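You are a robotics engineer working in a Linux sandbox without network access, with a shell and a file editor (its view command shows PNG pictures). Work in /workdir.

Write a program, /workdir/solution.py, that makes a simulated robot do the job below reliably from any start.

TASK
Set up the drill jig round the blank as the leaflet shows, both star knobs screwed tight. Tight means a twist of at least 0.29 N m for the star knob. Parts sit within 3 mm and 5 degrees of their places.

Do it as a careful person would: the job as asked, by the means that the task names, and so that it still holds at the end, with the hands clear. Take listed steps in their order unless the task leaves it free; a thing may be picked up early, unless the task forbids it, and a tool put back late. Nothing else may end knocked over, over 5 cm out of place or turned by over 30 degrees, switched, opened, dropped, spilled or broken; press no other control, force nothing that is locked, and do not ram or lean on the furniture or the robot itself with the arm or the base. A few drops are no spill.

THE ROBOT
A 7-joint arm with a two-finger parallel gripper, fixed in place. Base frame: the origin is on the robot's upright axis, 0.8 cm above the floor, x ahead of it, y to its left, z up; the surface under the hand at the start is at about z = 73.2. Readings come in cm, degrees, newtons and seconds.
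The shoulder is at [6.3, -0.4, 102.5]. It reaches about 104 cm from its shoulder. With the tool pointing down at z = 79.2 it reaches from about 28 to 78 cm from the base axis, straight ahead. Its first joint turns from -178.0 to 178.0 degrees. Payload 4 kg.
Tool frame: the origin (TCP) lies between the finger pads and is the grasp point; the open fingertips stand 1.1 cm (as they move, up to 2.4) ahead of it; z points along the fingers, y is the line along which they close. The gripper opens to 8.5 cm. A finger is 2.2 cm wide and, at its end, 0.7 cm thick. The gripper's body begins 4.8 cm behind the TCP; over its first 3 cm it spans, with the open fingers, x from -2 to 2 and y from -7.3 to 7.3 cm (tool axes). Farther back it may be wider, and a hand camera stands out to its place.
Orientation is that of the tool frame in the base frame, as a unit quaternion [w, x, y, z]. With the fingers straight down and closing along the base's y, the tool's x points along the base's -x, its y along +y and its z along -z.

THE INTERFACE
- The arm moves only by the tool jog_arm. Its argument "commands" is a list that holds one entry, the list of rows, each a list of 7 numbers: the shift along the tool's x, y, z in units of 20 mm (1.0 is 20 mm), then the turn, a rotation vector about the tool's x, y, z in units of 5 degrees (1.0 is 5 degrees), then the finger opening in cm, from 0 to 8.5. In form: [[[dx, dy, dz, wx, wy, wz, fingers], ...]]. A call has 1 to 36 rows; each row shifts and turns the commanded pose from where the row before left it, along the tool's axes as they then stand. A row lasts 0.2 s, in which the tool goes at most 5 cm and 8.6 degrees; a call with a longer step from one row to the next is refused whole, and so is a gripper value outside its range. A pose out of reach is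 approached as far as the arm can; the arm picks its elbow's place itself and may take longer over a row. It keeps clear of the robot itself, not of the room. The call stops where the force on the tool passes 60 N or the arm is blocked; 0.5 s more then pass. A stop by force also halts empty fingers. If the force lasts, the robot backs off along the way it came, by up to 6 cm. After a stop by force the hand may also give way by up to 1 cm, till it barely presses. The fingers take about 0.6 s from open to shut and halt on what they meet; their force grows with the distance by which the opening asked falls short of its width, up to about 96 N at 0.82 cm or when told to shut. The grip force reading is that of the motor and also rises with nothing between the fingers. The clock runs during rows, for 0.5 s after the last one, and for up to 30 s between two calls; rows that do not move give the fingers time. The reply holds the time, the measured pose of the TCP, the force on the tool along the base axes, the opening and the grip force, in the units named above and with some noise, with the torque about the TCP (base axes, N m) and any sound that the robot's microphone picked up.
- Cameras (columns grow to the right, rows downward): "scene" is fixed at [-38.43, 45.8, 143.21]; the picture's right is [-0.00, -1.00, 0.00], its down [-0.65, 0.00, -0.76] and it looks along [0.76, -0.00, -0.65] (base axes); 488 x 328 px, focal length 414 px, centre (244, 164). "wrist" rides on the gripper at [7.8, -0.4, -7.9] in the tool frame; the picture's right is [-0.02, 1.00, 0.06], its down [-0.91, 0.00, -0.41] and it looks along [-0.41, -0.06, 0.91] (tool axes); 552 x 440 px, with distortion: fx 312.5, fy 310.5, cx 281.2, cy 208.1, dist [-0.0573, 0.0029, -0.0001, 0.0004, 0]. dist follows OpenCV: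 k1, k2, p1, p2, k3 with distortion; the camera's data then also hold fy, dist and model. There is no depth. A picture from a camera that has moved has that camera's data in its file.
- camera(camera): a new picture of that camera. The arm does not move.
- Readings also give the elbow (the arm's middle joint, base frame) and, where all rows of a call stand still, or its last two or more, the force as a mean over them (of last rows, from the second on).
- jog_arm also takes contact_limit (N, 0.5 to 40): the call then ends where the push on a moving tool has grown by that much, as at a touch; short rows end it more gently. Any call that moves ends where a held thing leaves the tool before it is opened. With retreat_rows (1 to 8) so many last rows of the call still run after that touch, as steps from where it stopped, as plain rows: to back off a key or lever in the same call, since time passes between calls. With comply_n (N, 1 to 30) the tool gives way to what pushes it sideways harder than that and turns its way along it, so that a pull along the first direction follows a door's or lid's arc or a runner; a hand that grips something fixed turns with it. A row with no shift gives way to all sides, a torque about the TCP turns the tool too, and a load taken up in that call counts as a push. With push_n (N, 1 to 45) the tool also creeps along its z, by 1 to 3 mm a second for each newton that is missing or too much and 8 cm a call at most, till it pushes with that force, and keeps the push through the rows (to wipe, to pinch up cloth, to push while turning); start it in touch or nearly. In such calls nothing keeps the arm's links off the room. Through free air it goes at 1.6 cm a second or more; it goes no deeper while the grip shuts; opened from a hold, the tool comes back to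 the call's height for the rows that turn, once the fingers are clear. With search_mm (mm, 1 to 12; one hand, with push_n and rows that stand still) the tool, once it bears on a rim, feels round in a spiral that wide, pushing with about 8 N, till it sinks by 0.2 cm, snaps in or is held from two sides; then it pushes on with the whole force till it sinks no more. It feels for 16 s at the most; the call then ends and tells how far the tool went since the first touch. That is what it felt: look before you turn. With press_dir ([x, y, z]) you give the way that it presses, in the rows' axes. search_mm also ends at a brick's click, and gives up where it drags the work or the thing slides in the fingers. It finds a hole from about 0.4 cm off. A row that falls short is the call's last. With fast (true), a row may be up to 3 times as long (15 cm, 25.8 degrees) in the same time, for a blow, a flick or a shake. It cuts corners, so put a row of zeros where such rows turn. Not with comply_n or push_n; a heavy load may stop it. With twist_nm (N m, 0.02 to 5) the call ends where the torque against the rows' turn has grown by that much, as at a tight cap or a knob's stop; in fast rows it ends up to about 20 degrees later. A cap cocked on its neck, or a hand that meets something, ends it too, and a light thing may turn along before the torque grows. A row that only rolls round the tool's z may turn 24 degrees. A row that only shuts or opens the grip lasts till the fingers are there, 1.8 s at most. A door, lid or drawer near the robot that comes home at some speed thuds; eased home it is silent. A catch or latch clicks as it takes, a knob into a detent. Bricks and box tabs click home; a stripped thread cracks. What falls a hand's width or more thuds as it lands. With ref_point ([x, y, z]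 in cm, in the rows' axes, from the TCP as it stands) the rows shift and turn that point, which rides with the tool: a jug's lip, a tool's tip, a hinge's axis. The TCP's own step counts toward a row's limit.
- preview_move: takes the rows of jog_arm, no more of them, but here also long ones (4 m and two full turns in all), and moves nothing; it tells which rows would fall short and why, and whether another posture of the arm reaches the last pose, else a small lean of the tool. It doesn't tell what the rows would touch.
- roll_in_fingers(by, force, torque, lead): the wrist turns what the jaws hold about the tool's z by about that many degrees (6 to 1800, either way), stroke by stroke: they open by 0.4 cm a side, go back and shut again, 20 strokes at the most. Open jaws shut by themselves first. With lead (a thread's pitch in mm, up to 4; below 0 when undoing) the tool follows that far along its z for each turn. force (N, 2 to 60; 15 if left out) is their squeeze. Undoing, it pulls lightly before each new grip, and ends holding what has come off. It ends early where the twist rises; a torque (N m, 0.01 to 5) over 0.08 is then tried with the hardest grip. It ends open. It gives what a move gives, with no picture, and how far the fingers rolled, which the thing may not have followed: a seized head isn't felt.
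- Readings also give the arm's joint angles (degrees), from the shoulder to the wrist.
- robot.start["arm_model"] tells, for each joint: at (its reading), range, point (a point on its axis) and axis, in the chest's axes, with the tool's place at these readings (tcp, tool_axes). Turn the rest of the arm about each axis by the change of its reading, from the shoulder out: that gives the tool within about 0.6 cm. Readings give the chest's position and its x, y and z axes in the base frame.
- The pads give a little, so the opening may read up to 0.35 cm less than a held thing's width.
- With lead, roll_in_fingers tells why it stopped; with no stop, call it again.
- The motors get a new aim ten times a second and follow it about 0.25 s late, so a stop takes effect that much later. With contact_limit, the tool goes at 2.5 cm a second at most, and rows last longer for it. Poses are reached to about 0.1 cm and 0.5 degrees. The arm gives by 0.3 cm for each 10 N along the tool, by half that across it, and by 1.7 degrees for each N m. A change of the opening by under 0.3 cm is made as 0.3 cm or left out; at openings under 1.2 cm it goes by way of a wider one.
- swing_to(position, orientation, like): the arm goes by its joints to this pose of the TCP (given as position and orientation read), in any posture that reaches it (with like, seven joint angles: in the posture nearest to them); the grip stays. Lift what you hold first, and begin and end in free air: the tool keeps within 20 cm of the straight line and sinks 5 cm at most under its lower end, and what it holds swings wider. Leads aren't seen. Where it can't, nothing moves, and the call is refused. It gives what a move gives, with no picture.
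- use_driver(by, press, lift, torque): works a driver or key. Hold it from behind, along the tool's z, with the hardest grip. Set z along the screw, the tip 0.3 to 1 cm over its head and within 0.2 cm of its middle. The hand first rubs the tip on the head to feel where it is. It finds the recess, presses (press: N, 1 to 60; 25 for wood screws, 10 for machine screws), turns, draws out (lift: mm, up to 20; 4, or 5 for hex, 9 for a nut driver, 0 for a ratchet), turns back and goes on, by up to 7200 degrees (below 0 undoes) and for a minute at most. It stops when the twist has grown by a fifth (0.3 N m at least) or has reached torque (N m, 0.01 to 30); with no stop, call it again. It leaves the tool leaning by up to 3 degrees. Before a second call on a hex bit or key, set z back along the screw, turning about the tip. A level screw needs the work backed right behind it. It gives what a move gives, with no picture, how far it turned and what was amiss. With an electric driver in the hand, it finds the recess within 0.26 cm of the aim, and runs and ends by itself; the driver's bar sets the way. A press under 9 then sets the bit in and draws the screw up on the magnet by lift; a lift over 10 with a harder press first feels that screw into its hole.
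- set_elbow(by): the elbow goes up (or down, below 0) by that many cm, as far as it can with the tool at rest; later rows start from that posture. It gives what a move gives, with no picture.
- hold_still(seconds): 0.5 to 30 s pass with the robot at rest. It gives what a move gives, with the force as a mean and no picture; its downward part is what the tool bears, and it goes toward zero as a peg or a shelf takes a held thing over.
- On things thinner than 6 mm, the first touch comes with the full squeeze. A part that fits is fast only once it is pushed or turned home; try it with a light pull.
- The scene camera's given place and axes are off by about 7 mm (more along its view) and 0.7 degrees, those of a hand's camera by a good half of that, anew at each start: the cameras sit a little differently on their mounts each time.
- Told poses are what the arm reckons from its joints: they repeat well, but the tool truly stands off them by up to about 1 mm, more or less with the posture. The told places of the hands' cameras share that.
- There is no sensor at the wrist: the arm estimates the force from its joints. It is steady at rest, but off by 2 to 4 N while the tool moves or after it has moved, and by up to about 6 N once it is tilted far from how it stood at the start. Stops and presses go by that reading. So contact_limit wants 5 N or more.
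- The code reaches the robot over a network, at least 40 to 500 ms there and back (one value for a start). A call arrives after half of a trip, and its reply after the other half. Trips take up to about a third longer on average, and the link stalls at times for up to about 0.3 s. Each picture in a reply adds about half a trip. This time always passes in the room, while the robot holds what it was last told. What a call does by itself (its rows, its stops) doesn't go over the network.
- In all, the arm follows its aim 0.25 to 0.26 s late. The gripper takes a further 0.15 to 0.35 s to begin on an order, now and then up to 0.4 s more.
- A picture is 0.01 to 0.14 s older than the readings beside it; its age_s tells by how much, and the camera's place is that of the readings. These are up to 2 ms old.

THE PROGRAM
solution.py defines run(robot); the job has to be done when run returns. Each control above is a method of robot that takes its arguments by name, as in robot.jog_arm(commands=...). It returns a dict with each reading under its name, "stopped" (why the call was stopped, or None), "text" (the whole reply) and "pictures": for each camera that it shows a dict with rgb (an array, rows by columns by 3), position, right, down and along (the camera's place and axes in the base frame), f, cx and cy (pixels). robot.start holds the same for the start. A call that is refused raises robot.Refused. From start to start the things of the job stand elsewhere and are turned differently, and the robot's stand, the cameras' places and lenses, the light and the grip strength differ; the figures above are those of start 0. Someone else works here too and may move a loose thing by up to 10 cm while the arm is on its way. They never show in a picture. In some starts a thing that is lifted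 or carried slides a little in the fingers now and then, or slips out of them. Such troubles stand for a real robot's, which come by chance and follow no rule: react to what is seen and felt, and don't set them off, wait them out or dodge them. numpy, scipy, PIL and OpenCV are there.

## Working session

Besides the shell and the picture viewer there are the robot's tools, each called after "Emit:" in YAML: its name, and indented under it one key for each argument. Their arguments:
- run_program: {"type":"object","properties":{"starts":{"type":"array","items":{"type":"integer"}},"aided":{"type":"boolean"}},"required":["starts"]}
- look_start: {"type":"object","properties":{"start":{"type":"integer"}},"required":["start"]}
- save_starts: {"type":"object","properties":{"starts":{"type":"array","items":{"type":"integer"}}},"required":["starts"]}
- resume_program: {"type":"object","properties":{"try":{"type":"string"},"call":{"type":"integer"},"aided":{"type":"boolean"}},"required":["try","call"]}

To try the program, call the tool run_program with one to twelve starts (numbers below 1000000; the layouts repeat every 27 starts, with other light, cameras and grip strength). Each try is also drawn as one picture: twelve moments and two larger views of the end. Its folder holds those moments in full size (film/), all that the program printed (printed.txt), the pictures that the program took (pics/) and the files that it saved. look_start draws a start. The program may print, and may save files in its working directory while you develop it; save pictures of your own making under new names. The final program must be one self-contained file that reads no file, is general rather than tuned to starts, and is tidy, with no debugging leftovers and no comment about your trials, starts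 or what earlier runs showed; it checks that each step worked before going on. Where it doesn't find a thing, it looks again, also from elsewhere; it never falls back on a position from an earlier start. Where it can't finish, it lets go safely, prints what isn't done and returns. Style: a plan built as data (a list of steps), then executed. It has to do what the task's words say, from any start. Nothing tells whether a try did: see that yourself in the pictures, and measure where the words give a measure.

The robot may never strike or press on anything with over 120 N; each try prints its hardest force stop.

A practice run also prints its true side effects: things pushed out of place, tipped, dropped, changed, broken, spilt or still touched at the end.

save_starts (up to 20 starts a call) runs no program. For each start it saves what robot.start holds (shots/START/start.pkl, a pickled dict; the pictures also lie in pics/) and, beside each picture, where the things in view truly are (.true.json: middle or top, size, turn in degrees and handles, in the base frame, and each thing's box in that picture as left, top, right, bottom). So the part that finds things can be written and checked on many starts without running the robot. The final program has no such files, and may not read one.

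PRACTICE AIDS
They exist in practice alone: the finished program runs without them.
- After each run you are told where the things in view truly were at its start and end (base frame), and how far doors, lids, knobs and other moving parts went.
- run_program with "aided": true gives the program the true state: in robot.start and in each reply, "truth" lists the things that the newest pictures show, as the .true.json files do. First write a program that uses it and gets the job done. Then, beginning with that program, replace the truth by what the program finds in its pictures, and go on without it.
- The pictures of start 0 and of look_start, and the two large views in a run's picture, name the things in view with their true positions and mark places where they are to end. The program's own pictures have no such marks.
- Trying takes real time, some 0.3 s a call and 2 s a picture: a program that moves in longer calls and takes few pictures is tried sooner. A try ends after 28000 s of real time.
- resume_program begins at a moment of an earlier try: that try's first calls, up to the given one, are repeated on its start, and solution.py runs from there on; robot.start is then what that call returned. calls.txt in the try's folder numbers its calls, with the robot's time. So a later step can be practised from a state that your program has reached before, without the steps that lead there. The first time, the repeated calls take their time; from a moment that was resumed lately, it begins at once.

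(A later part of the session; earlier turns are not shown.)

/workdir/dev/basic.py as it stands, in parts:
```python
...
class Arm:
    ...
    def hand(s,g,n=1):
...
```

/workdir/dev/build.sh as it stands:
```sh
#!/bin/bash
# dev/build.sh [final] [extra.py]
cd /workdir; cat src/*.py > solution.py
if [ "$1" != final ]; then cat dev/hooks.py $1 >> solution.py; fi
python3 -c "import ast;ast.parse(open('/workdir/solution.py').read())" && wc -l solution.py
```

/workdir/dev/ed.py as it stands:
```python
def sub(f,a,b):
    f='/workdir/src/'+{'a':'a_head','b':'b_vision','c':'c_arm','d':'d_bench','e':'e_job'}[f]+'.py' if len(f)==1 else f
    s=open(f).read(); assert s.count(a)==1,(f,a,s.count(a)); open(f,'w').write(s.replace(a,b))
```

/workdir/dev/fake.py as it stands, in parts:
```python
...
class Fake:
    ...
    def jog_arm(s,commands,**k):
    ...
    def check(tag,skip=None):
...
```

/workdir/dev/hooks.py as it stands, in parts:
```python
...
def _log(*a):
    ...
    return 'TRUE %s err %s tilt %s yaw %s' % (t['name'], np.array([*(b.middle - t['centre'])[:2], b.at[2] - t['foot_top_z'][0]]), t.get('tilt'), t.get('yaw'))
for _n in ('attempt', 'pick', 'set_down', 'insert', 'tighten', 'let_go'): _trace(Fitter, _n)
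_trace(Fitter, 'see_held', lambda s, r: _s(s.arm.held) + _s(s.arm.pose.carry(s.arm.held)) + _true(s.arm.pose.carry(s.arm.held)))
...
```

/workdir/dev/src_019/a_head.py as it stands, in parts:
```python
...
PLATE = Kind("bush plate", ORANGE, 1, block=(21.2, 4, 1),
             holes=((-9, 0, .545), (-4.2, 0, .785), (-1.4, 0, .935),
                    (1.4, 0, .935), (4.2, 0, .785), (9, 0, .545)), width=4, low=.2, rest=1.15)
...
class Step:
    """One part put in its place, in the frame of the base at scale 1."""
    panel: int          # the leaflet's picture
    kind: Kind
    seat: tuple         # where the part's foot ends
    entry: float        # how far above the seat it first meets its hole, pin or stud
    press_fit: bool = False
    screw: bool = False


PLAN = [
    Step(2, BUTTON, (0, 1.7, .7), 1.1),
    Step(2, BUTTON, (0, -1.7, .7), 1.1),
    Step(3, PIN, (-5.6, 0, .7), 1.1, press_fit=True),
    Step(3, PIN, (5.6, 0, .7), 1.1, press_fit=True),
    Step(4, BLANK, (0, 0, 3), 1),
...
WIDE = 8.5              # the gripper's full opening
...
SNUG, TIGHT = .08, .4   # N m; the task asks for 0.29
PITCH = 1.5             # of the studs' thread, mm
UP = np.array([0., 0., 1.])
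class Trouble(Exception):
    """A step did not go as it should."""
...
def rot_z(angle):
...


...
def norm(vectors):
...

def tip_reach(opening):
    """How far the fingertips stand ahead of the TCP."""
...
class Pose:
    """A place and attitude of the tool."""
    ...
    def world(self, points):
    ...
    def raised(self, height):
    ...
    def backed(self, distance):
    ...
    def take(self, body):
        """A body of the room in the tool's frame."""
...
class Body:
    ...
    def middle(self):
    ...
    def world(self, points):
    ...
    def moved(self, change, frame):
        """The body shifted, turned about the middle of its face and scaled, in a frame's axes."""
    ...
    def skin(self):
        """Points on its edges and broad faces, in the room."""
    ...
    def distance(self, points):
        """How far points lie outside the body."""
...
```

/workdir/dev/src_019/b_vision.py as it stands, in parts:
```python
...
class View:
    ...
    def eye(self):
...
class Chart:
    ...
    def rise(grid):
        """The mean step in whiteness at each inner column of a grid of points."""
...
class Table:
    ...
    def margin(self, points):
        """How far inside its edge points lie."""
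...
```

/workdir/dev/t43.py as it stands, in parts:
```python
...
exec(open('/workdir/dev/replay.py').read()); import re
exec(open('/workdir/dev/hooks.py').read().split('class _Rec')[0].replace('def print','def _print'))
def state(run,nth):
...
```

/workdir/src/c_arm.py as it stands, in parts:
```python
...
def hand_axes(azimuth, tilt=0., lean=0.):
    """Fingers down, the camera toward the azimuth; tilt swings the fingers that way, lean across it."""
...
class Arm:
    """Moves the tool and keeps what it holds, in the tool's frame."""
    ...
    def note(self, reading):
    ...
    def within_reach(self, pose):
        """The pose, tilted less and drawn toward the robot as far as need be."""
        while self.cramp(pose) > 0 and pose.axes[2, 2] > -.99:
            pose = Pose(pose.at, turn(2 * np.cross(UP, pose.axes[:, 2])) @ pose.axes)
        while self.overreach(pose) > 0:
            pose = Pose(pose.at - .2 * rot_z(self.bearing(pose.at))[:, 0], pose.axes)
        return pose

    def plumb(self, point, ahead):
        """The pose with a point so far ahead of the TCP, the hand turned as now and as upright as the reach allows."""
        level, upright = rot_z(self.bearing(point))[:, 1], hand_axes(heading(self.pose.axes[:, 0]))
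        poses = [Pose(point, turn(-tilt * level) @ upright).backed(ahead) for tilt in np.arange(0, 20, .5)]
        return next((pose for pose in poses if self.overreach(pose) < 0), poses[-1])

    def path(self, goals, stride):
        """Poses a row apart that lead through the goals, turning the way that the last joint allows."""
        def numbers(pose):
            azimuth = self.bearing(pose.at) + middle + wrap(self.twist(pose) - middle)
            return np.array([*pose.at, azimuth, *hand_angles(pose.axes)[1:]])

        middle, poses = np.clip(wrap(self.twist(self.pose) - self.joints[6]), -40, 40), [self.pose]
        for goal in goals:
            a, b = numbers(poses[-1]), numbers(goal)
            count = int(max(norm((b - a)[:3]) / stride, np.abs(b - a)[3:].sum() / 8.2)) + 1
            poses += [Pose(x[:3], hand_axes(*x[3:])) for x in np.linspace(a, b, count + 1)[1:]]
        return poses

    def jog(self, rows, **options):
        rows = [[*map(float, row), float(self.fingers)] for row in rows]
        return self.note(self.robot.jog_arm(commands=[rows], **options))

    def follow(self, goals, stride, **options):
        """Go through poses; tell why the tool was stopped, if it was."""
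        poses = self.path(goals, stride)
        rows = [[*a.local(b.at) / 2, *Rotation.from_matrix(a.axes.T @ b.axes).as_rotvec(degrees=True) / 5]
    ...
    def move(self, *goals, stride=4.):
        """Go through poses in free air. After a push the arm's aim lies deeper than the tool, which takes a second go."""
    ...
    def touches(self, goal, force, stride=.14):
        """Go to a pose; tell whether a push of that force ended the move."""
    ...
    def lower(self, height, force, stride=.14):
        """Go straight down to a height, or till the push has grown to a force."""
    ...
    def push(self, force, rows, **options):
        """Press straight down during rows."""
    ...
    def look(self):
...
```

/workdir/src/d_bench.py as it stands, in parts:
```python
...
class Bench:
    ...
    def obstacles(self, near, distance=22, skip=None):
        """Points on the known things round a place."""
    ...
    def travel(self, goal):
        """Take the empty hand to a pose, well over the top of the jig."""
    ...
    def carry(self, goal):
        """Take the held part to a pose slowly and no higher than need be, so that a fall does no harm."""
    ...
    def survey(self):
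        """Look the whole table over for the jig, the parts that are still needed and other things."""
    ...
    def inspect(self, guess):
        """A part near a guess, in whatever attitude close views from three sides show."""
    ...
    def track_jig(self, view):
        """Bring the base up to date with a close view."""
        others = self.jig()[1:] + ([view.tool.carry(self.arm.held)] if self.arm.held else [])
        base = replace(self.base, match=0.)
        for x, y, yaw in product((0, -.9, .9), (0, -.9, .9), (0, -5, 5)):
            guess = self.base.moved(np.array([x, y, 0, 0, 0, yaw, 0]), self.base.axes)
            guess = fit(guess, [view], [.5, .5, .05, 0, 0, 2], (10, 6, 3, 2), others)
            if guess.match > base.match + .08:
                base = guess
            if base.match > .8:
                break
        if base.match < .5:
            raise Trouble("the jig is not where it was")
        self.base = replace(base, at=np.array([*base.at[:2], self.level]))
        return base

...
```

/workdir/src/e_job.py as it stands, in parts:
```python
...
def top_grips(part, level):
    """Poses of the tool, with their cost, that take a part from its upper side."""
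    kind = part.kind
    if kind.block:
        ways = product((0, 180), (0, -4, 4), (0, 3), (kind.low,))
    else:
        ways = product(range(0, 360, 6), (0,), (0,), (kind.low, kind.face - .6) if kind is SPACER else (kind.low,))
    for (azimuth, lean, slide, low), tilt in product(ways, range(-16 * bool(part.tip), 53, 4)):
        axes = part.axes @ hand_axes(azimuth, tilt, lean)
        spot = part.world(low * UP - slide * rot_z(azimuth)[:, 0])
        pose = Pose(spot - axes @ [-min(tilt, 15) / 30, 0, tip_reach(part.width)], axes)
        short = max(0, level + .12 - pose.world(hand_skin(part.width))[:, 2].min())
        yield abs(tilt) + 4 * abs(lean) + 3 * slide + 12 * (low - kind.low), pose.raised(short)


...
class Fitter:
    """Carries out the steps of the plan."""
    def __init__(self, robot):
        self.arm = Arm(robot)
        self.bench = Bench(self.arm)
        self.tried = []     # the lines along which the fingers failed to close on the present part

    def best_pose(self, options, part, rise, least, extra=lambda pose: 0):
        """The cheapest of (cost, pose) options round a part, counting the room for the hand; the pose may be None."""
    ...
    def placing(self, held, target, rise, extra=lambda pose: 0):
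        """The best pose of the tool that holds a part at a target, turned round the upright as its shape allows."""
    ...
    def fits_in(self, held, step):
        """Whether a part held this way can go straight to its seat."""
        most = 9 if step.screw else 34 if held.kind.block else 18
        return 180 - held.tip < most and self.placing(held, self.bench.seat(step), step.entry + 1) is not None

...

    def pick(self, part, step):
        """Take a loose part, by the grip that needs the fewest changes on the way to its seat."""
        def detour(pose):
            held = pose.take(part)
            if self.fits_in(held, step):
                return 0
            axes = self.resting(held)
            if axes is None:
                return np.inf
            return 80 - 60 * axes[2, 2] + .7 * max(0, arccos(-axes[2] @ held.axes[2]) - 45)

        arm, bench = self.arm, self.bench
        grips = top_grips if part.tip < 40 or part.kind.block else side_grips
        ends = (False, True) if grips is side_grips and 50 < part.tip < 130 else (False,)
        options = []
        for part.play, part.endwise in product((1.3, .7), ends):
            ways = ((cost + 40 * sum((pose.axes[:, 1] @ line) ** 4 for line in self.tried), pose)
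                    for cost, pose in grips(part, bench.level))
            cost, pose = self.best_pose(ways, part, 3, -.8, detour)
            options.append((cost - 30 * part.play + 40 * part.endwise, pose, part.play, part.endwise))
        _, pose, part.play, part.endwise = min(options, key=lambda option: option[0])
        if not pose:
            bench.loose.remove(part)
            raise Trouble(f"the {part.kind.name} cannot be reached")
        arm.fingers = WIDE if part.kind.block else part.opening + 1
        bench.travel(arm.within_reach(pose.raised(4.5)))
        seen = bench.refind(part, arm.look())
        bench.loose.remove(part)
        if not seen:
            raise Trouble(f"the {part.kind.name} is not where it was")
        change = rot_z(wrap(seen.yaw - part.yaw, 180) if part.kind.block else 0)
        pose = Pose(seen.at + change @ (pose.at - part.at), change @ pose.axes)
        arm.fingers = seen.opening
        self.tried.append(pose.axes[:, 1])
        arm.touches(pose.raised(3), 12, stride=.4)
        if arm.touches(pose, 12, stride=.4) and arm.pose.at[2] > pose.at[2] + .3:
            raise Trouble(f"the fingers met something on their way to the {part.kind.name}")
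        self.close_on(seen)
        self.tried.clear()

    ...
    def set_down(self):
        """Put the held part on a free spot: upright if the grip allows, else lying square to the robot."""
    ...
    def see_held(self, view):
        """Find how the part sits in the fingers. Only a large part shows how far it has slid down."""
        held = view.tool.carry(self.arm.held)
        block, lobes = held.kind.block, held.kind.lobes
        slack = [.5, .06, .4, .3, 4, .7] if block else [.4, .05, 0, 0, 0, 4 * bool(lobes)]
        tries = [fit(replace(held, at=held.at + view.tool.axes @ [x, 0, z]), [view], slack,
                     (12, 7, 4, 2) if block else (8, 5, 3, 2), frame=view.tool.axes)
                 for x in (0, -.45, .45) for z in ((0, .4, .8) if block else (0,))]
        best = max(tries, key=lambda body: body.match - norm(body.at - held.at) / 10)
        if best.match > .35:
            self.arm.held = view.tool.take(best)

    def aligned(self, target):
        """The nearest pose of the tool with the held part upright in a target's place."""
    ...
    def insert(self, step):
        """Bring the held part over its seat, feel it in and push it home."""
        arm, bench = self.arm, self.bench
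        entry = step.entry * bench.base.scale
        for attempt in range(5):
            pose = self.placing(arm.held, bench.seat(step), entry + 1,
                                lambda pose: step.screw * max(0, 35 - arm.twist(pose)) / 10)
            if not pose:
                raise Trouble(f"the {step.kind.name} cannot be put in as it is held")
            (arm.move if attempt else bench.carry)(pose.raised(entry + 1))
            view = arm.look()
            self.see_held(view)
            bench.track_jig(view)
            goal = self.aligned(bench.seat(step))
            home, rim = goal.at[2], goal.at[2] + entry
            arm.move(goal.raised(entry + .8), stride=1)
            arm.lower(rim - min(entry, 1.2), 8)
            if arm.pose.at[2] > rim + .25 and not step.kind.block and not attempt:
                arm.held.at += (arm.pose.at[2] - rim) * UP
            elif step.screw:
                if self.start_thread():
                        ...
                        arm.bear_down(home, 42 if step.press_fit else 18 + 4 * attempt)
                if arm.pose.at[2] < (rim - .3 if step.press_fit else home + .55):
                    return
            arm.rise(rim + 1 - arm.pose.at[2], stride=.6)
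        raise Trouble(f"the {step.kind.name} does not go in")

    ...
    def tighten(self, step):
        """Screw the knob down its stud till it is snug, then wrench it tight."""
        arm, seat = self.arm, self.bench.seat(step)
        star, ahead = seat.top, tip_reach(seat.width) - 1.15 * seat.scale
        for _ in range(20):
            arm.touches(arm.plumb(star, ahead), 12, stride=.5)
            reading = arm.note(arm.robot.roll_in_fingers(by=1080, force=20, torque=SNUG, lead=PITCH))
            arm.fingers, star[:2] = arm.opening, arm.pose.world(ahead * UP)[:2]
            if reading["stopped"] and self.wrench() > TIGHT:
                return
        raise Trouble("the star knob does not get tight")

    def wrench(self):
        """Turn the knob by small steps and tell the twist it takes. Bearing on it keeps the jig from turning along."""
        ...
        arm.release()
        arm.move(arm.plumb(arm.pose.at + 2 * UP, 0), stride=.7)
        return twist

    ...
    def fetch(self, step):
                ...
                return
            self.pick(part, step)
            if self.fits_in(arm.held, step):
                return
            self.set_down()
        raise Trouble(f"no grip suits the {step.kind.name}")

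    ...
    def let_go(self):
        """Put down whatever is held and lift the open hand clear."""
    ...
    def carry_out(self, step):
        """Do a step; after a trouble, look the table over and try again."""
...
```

```bash
cd /workdir && cp -r src dev/src_021 && python3 - <<'E'
exec(open('dev/ed.py').read())
sub('e','''        ways = product((0, 180), (0, -4, 4), (0, 3), (kind.low,))''',
'''        ways = product((0, 180), (0, -4, 4), (0, 3, -3, 7.5, -7.5) if kind is PLATE else (0, 3, -3), (kind.low,))''')
sub('e','''4 * abs(lean) + 3 * slide + 12''','''4 * abs(lean) + slide ** 2 + 12''')
sub('e','''        self.tried = []     # the lines along which the fingers failed to close on the present part''',
'''        self.tried = []     # the grips that have failed on the present part, counted from its middle''')
sub('e','''    def pick(self, part, step):
        """Take a loose part, by the grip that needs the fewest changes on the way to its seat."""
        def detour(pose):''','''    def choose_grip(self, part, step, room):
        """The grip on a loose part that needs the fewest changes on the way to its seat; None if none has that room."""
        def repeats(pose):
            return sum((pose.axes[:, 1] @ old.axes[:, 1]) ** 4 for old in self.tried
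                       if not part.kind.block or norm(pose.backed(-2).at - part.middle - old.backed(-2).at) < 2)

        def detour(pose):''')
sub('e','''        arm, bench = self.arm, self.bench
        grips = top_grips if''','''        grips = top_grips if''')
sub('e','''            ways = ((cost + 40 * sum((pose.axes[:, 1] @ line) ** 4 for line in self.tried), pose)
                    for cost, pose in grips(part, bench.level))
            cost, pose = self.best_pose(ways, part, 3, -.8, detour)''','''            ways = ((cost + 40 * repeats(pose), pose) for cost, pose in grips(part, self.bench.level))
            cost, pose = self.best_pose(ways, part, 3, room, detour)''')
sub('e','''        if not pose:
            bench.loose.remove(part)
            raise Trouble(f"the {part.kind.name} cannot be reached")
        arm.fingers = WIDE if''','''        return pose

    def drag(self, part):
        """Slide a hemmed-in part away from its neighbours, with the shut fingertips on its top."""
        def crowding(shift):
            known, other = (np.sum((2.5 - part.distance(points - shift)).clip(0) ** 2)
                            for points in (bench.obstacles(top), bench.clutter))
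            return 10 * known + other + norm(top + shift - arm.shoulder) + 1e4 * (bench.table.margin(top + shift) < 3)

        arm, bench, top = self.arm, self.bench, np.array([*part.middle[:2], part.skin()[:, 2].max()])
        bench.loose.remove(part)
        shift = min((rot_z(angle) @ [2.2, 0, 0] for angle in range(0, 360, 15)), key=crowding)
        ways = [(tilt, Pose(top, hand_axes(azimuth, tilt)).backed(tip_reach(0)))
                for azimuth, tilt in product(range(0, 360, 15), range(0, 41, 5))]
        _, pose = self.best_pose(ways, replace(part, play=-part.width), 3, 0)
        if not pose:
            raise Trouble(f"the {part.kind.name} cannot be reached")
        arm.fingers = 0
        bench.travel(pose.raised(3))
        arm.lower(pose.at[2] - top[2] + part.middle[2], 8)
        arm.push(12, np.outer([0] * 4 + [1] * 8, [*shift @ arm.pose.axes / 16, 0, 0, 0]))
        arm.rise(4, stride=4.5)
        bench.loose.append(bench.inspect(replace(part, at=part.at + shift)))

    def pick(self, part, pose):
        """Look at a loose part once more and take it."""
        arm, bench = self.arm, self.bench
        arm.fingers = WIDE if''')
sub('e','''        self.tried.append(pose.axes[:, 1])''','''        self.tried.append(Pose(pose.at - seen.middle, pose.axes))''')
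sub('e','''        arm, bench = self.arm, self.bench
        for _ in range(6):
            parts =''','''        arm, bench, dragged = self.arm, self.bench, False
        for _ in range(7):
            parts =''')
sub('e','''            self.pick(part, step)
            if self.fits_in(arm.held, step):
                return
            self.set_down()
''','''            pose = self.choose_grip(part, step, 0 if part.kind.block and not dragged else -.8)
            if not dragged and (not pose or len(self.tried) > 1):
                dragged = True
                self.drag(part)
            elif pose:
                self.pick(part, pose)
                if self.fits_in(arm.held, step):
                    return
                self.set_down()
            else:
                break
''')
# insertion
sub('e','''        """Find how the part sits in the fingers. Only a large part shows how far it has slid down."""''',
'''        """Find how the part sits in the fingers and tell whether it was seen. Only a large one shows a slide downward."""''')
sub('e','''            self.arm.held = view.tool.take(best)
''','''            self.arm.held = view.tool.take(best)
        return best.match > .35
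''')
sub('e','''        entry = step.entry * bench.base.scale
        for attempt in range(5):
            pose = self.placing(arm.held, bench.seat(step), entry + 1,''','''        entry, clear = step.entry * bench.base.scale, step.clear * bench.base.scale
        for attempt in range(5):
            pose = self.placing(arm.held, bench.seat(step), clear,''')
sub('e','''(pose.raised(entry + 1))
            view = arm.look()
            self.see_held(view)
''','''(pose.raised(clear))
            view = arm.look()
            if not self.see_held(view) and attempt > 1:
                break
''')
sub('e','''arm.move(goal.raised(entry + .8), stride=1)''','''arm.move(goal.raised(clear - .2), stride=1)''')
sub('e','''else home + .55):''','''else home + max(.55, entry / 3)):''')
sub('e','''arm.rise(rim + 1 - arm.pose.at[2], stride=.6)''','''arm.rise(home + clear - arm.pose.at[2], stride=.6)''')
sub('e','''self.bench.seat(step), step.entry + 1) is not None''','''self.bench.seat(step), step.clear * held.scale) is not None''')
sub('a','''    screw: bool = False
''','''    screw: bool = False

    @property
    def clear(self):
        """How far above the seat it is brought, which allows for its having slid down in the fingers."""
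        return self.entry + max(1, self.kind.face - self.kind.low)
''')
# knob
sub('e','''        arm, seat = self.arm, self.bench.seat(step)
        star, ahead = seat.top, tip_reach(seat.width) - 1.15 * seat.scale
        for _ in range(20):
            arm.touches(arm.plumb(star, ahead), 12, stride=.5)
            reading = arm.note(arm.robot.roll_in_fingers(by=1080, force=20, torque=SNUG, lead=PITCH))
            arm.fingers, star[:2] = arm.opening, arm.pose.world(ahead * UP)[:2]
            if reading["stopped"] and self.wrench() > TIGHT:
                return
        raise Trouble("the star knob does not get tight")
''','''        arm, snug = self.arm, False
        for _ in range(40):
            self.straddle(step)
            if snug and self.wrench() > TIGHT:
                return
            snug = not snug and arm.note(arm.robot.roll_in_fingers(by=1080, force=20, torque=SNUG, lead=PITCH))["stopped"]
        raise Trouble("the star knob does not get tight")

    def straddle(self, step):
        """Look whether the turning has shifted the jig, and centre the open fingers on the knob."""
        arm = self.arm
        arm.fingers = self.bench.seat(step).opening
        arm.move(arm.plumb(self.bench.seat(step).top + 4 * UP, 2), stride=4.5)
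        self.bench.track_jig(arm.look())
        seat = self.bench.seat(step)
        ahead = tip_reach(seat.width) - 1.15 * seat.scale
        arm.move(arm.plumb(seat.top + 3 * UP, ahead))
        arm.touches(arm.plumb(seat.top, ahead), 12, stride=.5)
''')
sub('e','''arm.move(arm.plumb(arm.pose.at + 2 * UP, 0), stride=.7)''','''arm.move(arm.plumb(arm.pose.at + 3 * UP, 0))''')
sub('d','''        base = replace(self.base, match=0.)
        for x, y, yaw in product((0, -.9, .9), (0, -.9, .9), (0, -5, 5)):
            guess = self.base.moved(np.array([x, y, 0, 0, 0, yaw, 0]), self.base.axes)
''','''        base, hand = replace(self.base, match=0.), Pose(view.tool.at, np.eye(3))
        for x, y, yaw in sorted(product(range(-2, 3), range(-2, 3), range(-3, 4)), key=norm):
            guess = Pose(hand.at + [x, y, 0], rot_z(6 * yaw)).carry(hand.take(self.base))
''')
sub('dev/hooks.py',"for _n in ('attempt', 'pick',","for _n in ('attempt', 'pick', 'drag',")
E
cat dev/t13.py; cat dev/fake.py | head -40; grep -n 'def fit' -A32 src/b_vision.py | head -60
```

```text
exec(open('/workdir/dev/fake.py').read())
for i in (map(int,sys.argv[1:]) if sys.argv[1:] else range(27)):
    r,f=make(i); b=f.bench; t0=time.time(); out=[]
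    for step in PLAN:
        if any(p.kind is step.kind for p in b.loose):
            f.notes=[]
            try: f.fetch(step); f.insert(step)
            except (Trouble,r.Refused) as e: f.notes.append('TROUBLE %s'%e); f.arm.held=None; r.trace.clear()
            n=[x for x in f.notes if x not in('t0','t4','t8','t3','t7')]
            if n: out.append(step.kind.name.split()[-1]+':'+','.join(n))
        b.done.append(step)
    print(i,' | '.join(out),'%.0fs cpu %.0fs'%(r.t,time.time()-t0),flush=True)
# kinematic stand-in for the robot, for planning tests
exec(open('/workdir/dev/common.py').read())
LF=pickle.load(open('/workdir/dev/leaf2.pkl','rb'))
class Fake:
    class Refused(Exception): pass
    def __init__(s,i):
        s.start=pickle.load(open(f'/workdir/shots/{i}/start.pkl','rb')); s.pose=tool_pose(s.start); s.width=0; s.trace=[]; s.t=0; s.j7=s.start['joint angles'][6]; s.arm=None
    def set_elbow(s,by): return s.jog_arm([[[0,0,0,0,0,0,8.5]]])
    def jog_arm(s,commands,**k):
        rows=np.array(commands[0]); assert 1<=len(rows)<=36
        for r in rows:
            if norm(r[:3])*2>5 or norm(r[3:6])*5>(24 if not r[:5].any() else 8.6): raise s.Refused('long row %s'%r)
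            old=s.arm.twist(s.pose)
            s.pose=Pose(s.pose.world(2*r[:3]),s.pose.axes@turn(5*r[3:6])); s.t+=.2
            s.j7+=wrap(s.arm.twist(s.pose)-old); s.op=max(r[6],s.width if r[6]==0 else 0)
            s.trace.append((s.pose,s.op,s.arm.held,s.j7))
        s.t+=1
        x,y,z,w=Rotation.from_matrix(s.pose.axes).as_quat()
        return {'position':s.pose.at,'orientation':[w,x,y,z],'opening':s.op,'joint angles':[0,0,0,0,0,0,s.j7],'text':'','stopped':None}
def make(i):
    r=Fake(i); f=Fitter(r); r.arm=f.arm; b=f.bench
    T=json.load(open(f'/workdir/shots/{i}/pics/000_scene.true.json'))['things']; s=T[0]['size'][0]/22.4
    B=[Body(NAME[t['name']],np.array([*t['centre'][:2],t['foot_top_z'][0]]),rot_z(t.get('yaw') or 0),s,1.) for t in T if t['name'] in NAME]
    b.base,b.loose=B[0],B[1:]; x=LF[i]; b.leaflet=lf=Leaflet(np.array([x[0],x[1],b.level]),rot_z(np.degrees(x[2])),21.6*x[4])
    t=b.table=Table.__new__(Table); t.at=lf.at-2*lf.axes[:,0]; t.axes=lf.axes; t.half=np.array([28,38.])
    f.arm.look=lambda: None; b.refind=lambda part,view: part; b.inspect=lambda g: replace(g,match=1.)
    close=f.close_on
    def close_on(p): r.width=p.width; close(p)
    f.close_on=close_on
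    def insert(step):
        entry=step.entry*b.base.scale; pose=f.placing(f.arm.held,b.seat(step),entry+1); b.carry(pose.raised(entry+1)); f.check('carry'); f.arm.move(f.aligned(b.seat(step))); f.arm.release(); f.arm.rise(max(step.entry,2)+2); r.trace.clear()
    f.insert=insert; f.notes=[]
    def check(tag,skip=None):
        hand=part=9; top=0; sh=99; el=0; wr=0
        for k,(pose,op,held,j7) in enumerate(r.trace):
            pts=b.obstacles(pose.at,30,skip); g=hand_gaps(pose,pts,op); f.worst=(k,len(r.trace),pose.local(pts[g.argmin()]),pts[g.argmin()]-b.base.at) if g.min(initial=9)<hand else getattr(f,'worst',0); hand=min(hand,g.min(initial=9)); el=max(el,f.arm.cramp(pose))
            if held:
                h=pose.carry(held); part=min(part,h.distance(pts).min(initial=9)); top=max(top,h.skin()[:,2].min()-b.level)
            if abs(j7)>170: f.notes.append('J7!')
        f.last=(hand,part,top,len(r.trace))
144:def fit(body, views, slack, reaches=(5, 3, 2), others=(), frame=np.eye(3), mount=None):
145-    """Move a body till its outline lies on the pictures' edges.
146-
147-    slack tells how far it may shift (3), turn (3) and scale (1). Other bodies may hide it.
148-    With a mount, the camera's error is fitted too.
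149-    """
150-    slack = np.concatenate([slack, np.zeros(7 - len(slack)), np.full(6, .7 if mount else 0.)])
151-    free, change = np.flatnonzero(slack), np.zeros(13)
152-    error, match = mount.error if mount else None, 0.
153-
154-    def apply(trial):
155-        if mount:
156-            mount.set_error(error + trial[7:])
157-        return body.moved(trial, frame)
158-
159-    def pixels_of(trial):
160-        moved = apply(trial)
161-        return np.vstack([v.project(moved.world(p) if rides else p) for v, p, rides in marks])
162-
163-    for reach in reaches:
164-        now, marks, found = apply(change), [], []
165-        for view in views:
166-            edges = now.outline(view.eye)
167-            points = now.world(edges[:, :3])
168-            seen = view.sees(view.project(points))
169-            for other in others:
170-                seen &= ~other.hides(points, view.eye, .12)
171-            if seen.sum() >= 12:
172-                marks.append((view, edges[seen, :3], True))
173-                found.append(view.seek_edges(points[seen], edges[seen, 3:] @ now.axes.T, reach))
174-            if mount:
175-                points, tangents = view.finger_edges()
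176-                marks.append((view, points, False))
```

```bash
cd /workdir && sed -n 41,70p dev/fake.py | cut -c1-220
```

```text
        if hand<.3 or part<.3 or el>2: f.notes.append('%s h%.1f p%.1f %s'%(tag,hand,part,'CRAMP%d'%el*int(el>2)))
        if hand<-.2: f.notes.append(str(f.worst).replace('array',''))
        f.paths.append((tag,np.array([p.at for p,*_ in r.trace]))); r.trace.clear()
    f.check=check; f.paths=[]
    pick=f.pick
    def pick2(part,step):
        pick(part,step); f.check('pick'); f.notes.append('t%d'%(180-f.arm.held.tip))
    f.pick=pick2
    sd=f.set_down
    def sd2():
        sd(); f.check('stage',b.loose[-1]); f.notes.append('STAGE%s'%('' if not b.loose[-1].tip else '-lying r%d d%d g%.1f'%(norm(b.loose[-1].at[:2]),wrap(heading(b.loose[-1].axes[:,2])-f.arm.bearing(b.loose[-1].at)),b.l
    f.set_down=sd2
    return r,f
```

```bash
cd /workdir && python3 - <<'E'
exec(open('dev/ed.py').read())
sub('dev/fake.py',"entry=step.entry*b.base.scale; pose","entry=step.clear*b.base.scale-1; pose")
sub('dev/fake.py',"    sd=f.set_down\n","""    dr=f.drag
    def dr2(p): dr(p); f.check('drag',b.loose[-1]); f.notes.append('DRAG')
    f.drag=dr2
    sd=f.set_down\n""")
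E
(python3 dev/t13.py $(seq 0 13) > /tmp/p0.txt 2>&1 &  python3 dev/t13.py $(seq 14 26) > /tmp/p1.txt 2>&1; wait); cat /tmp/p0.txt /tmp/p1.txt | cut -c1-200
```

```text
0 pin:t12 283s cpu 10s
1  287s cpu 11s
2 pin:t12 289s cpu 10s
3  288s cpu 11s
4 button:pick h0.1 p9.0 CRAMP16,t16 | bush:pick h0.0 p9.0 ,t16,carry h0.2 p0.4  283s cpu 10s
5 button:pick h1.0 p9.0 CRAMP26 | bush:t44,STAGE 309s cpu 11s
6 button:pick h0.9 p9.0 CRAMP17 | bush:pick h0.2 p9.0 ,t16 295s cpu 10s
7 bush:t20,STAGE 310s cpu 11s
8 knob:pick h-0.4 p9.0 ,(19, 27, ([0.4 , 3.81, 0.66]), ([-5.08, 23.83,  5.59])),t52,stage h-0.2 p-0.0 ,STAGE 312s cpu 11s
9 button:pick h0.3 p9.0  283s cpu 9s
10  296s cpu 10s
11 button:pick h1.9 p9.0 CRAMP17 | bush:t24,STAGE | knob:pick h-0.0 p9.0 ,carry h0.1 p0.7  316s cpu 10s
12  291s cpu 10s
13 button:pick h1.1 p9.0 CRAMP5 | spacer:pick h0.2 p9.0 ,t16 | bush:t16 | washer:t32,STAGE 316s cpu 11s
14 blank:t16 | bush:t28,STAGE 306s cpu 13s
15 button:t12 285s cpu 10s
16 plate:carry h1.7 p0.2  | bush:t20,STAGE | knob:t32,STAGE 323s cpu 11s
17 pin:t12 | bush:t12 293s cpu 10s
18 button:pick h1.1 p9.0 CRAMP16 | bush:t12 285s cpu 10s
19 button:pick h1.8 p9.0 CRAMP15 | pin:t16 | knob:pick h0.3 p9.0  283s cpu 10s
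20 button:t28,STAGE | bush:t16 293s cpu 10s
21  296s cpu 11s
22 blank:t28 287s cpu 9s
23 blank:t16 | bush:t16 | knob:pick h0.0 p9.0  287s cpu 10s
24 button:pick h1.8 p9.0 CRAMP22 | bush:pick h0.0 p9.0 ,t44,STAGE | bush:t16 313s cpu 10s
25 bush:t12 290s cpu 10s
26 pin:t12 | blank:t24 289s cpu 10s
```

```bash
cd /workdir && cat > dev/x8.py <<'E'
# injected drops of chosen steps; skipped steps count as done
_DROPS, _SKIP, _SEED = [4, 4, 7, 7, 7, 7], {8, 9, 10, 11}, 1
class _Inj(Exception): pass
def _run(robot):
    rng = np.random.default_rng(int(abs(sum(robot.start['position'])) * 100) + _SEED); armed = []; drops = list(_DROPS)
    jog, insert = Arm.jog, Fitter.insert
    def insert2(s, step):
        armed.clear()
        if PLAN.index(step) in drops: drops.remove(PLAN.index(step)); armed.append(1)
        return insert(s, step)
    def jog2(s, rows, **k):
        if armed and s.held and not k and len(rows) > 7:
            armed.clear(); i = rng.integers(3, len(rows) - 2); _log('INJECT row', i, len(rows))
            r = s.robot.jog_arm(commands=[[[*map(float, row), 0. if j < i else float(s.held.width + .8)] for j, row in enumerate(rows[:i + 4])]])
            s.held = None; s.note(r); s.fingers = s.opening
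            raise _Inj()
        return jog(s, rows, **k)
    Fitter.insert, Arm.jog = insert2, jog2
    fitter = Fitter(robot)
    for n, step in enumerate(PLAN):
        if n in _SKIP: fitter.bench.done.append(step); continue
        while True:
            try:
                if not fitter.carry_out(step): return print('FAILED', n, 'drops left', len(drops))
                break
            except _Inj: fitter.let_go(); fitter.bench.survey()
    fitter.let_go(); print('END')
_seen = []
def print(*a):
    _log('PRINT', *a); t = ' '.join(map(str, a)).replace(' of the leaflet', '').replace('Picture ', 'P').replace('the ', '')
    if t not in _seen[-2:]: _bi.print(t)
    _seen.append(t)
E
dev/build.sh dev/x8.py
```

```text
1857 solution.py
```

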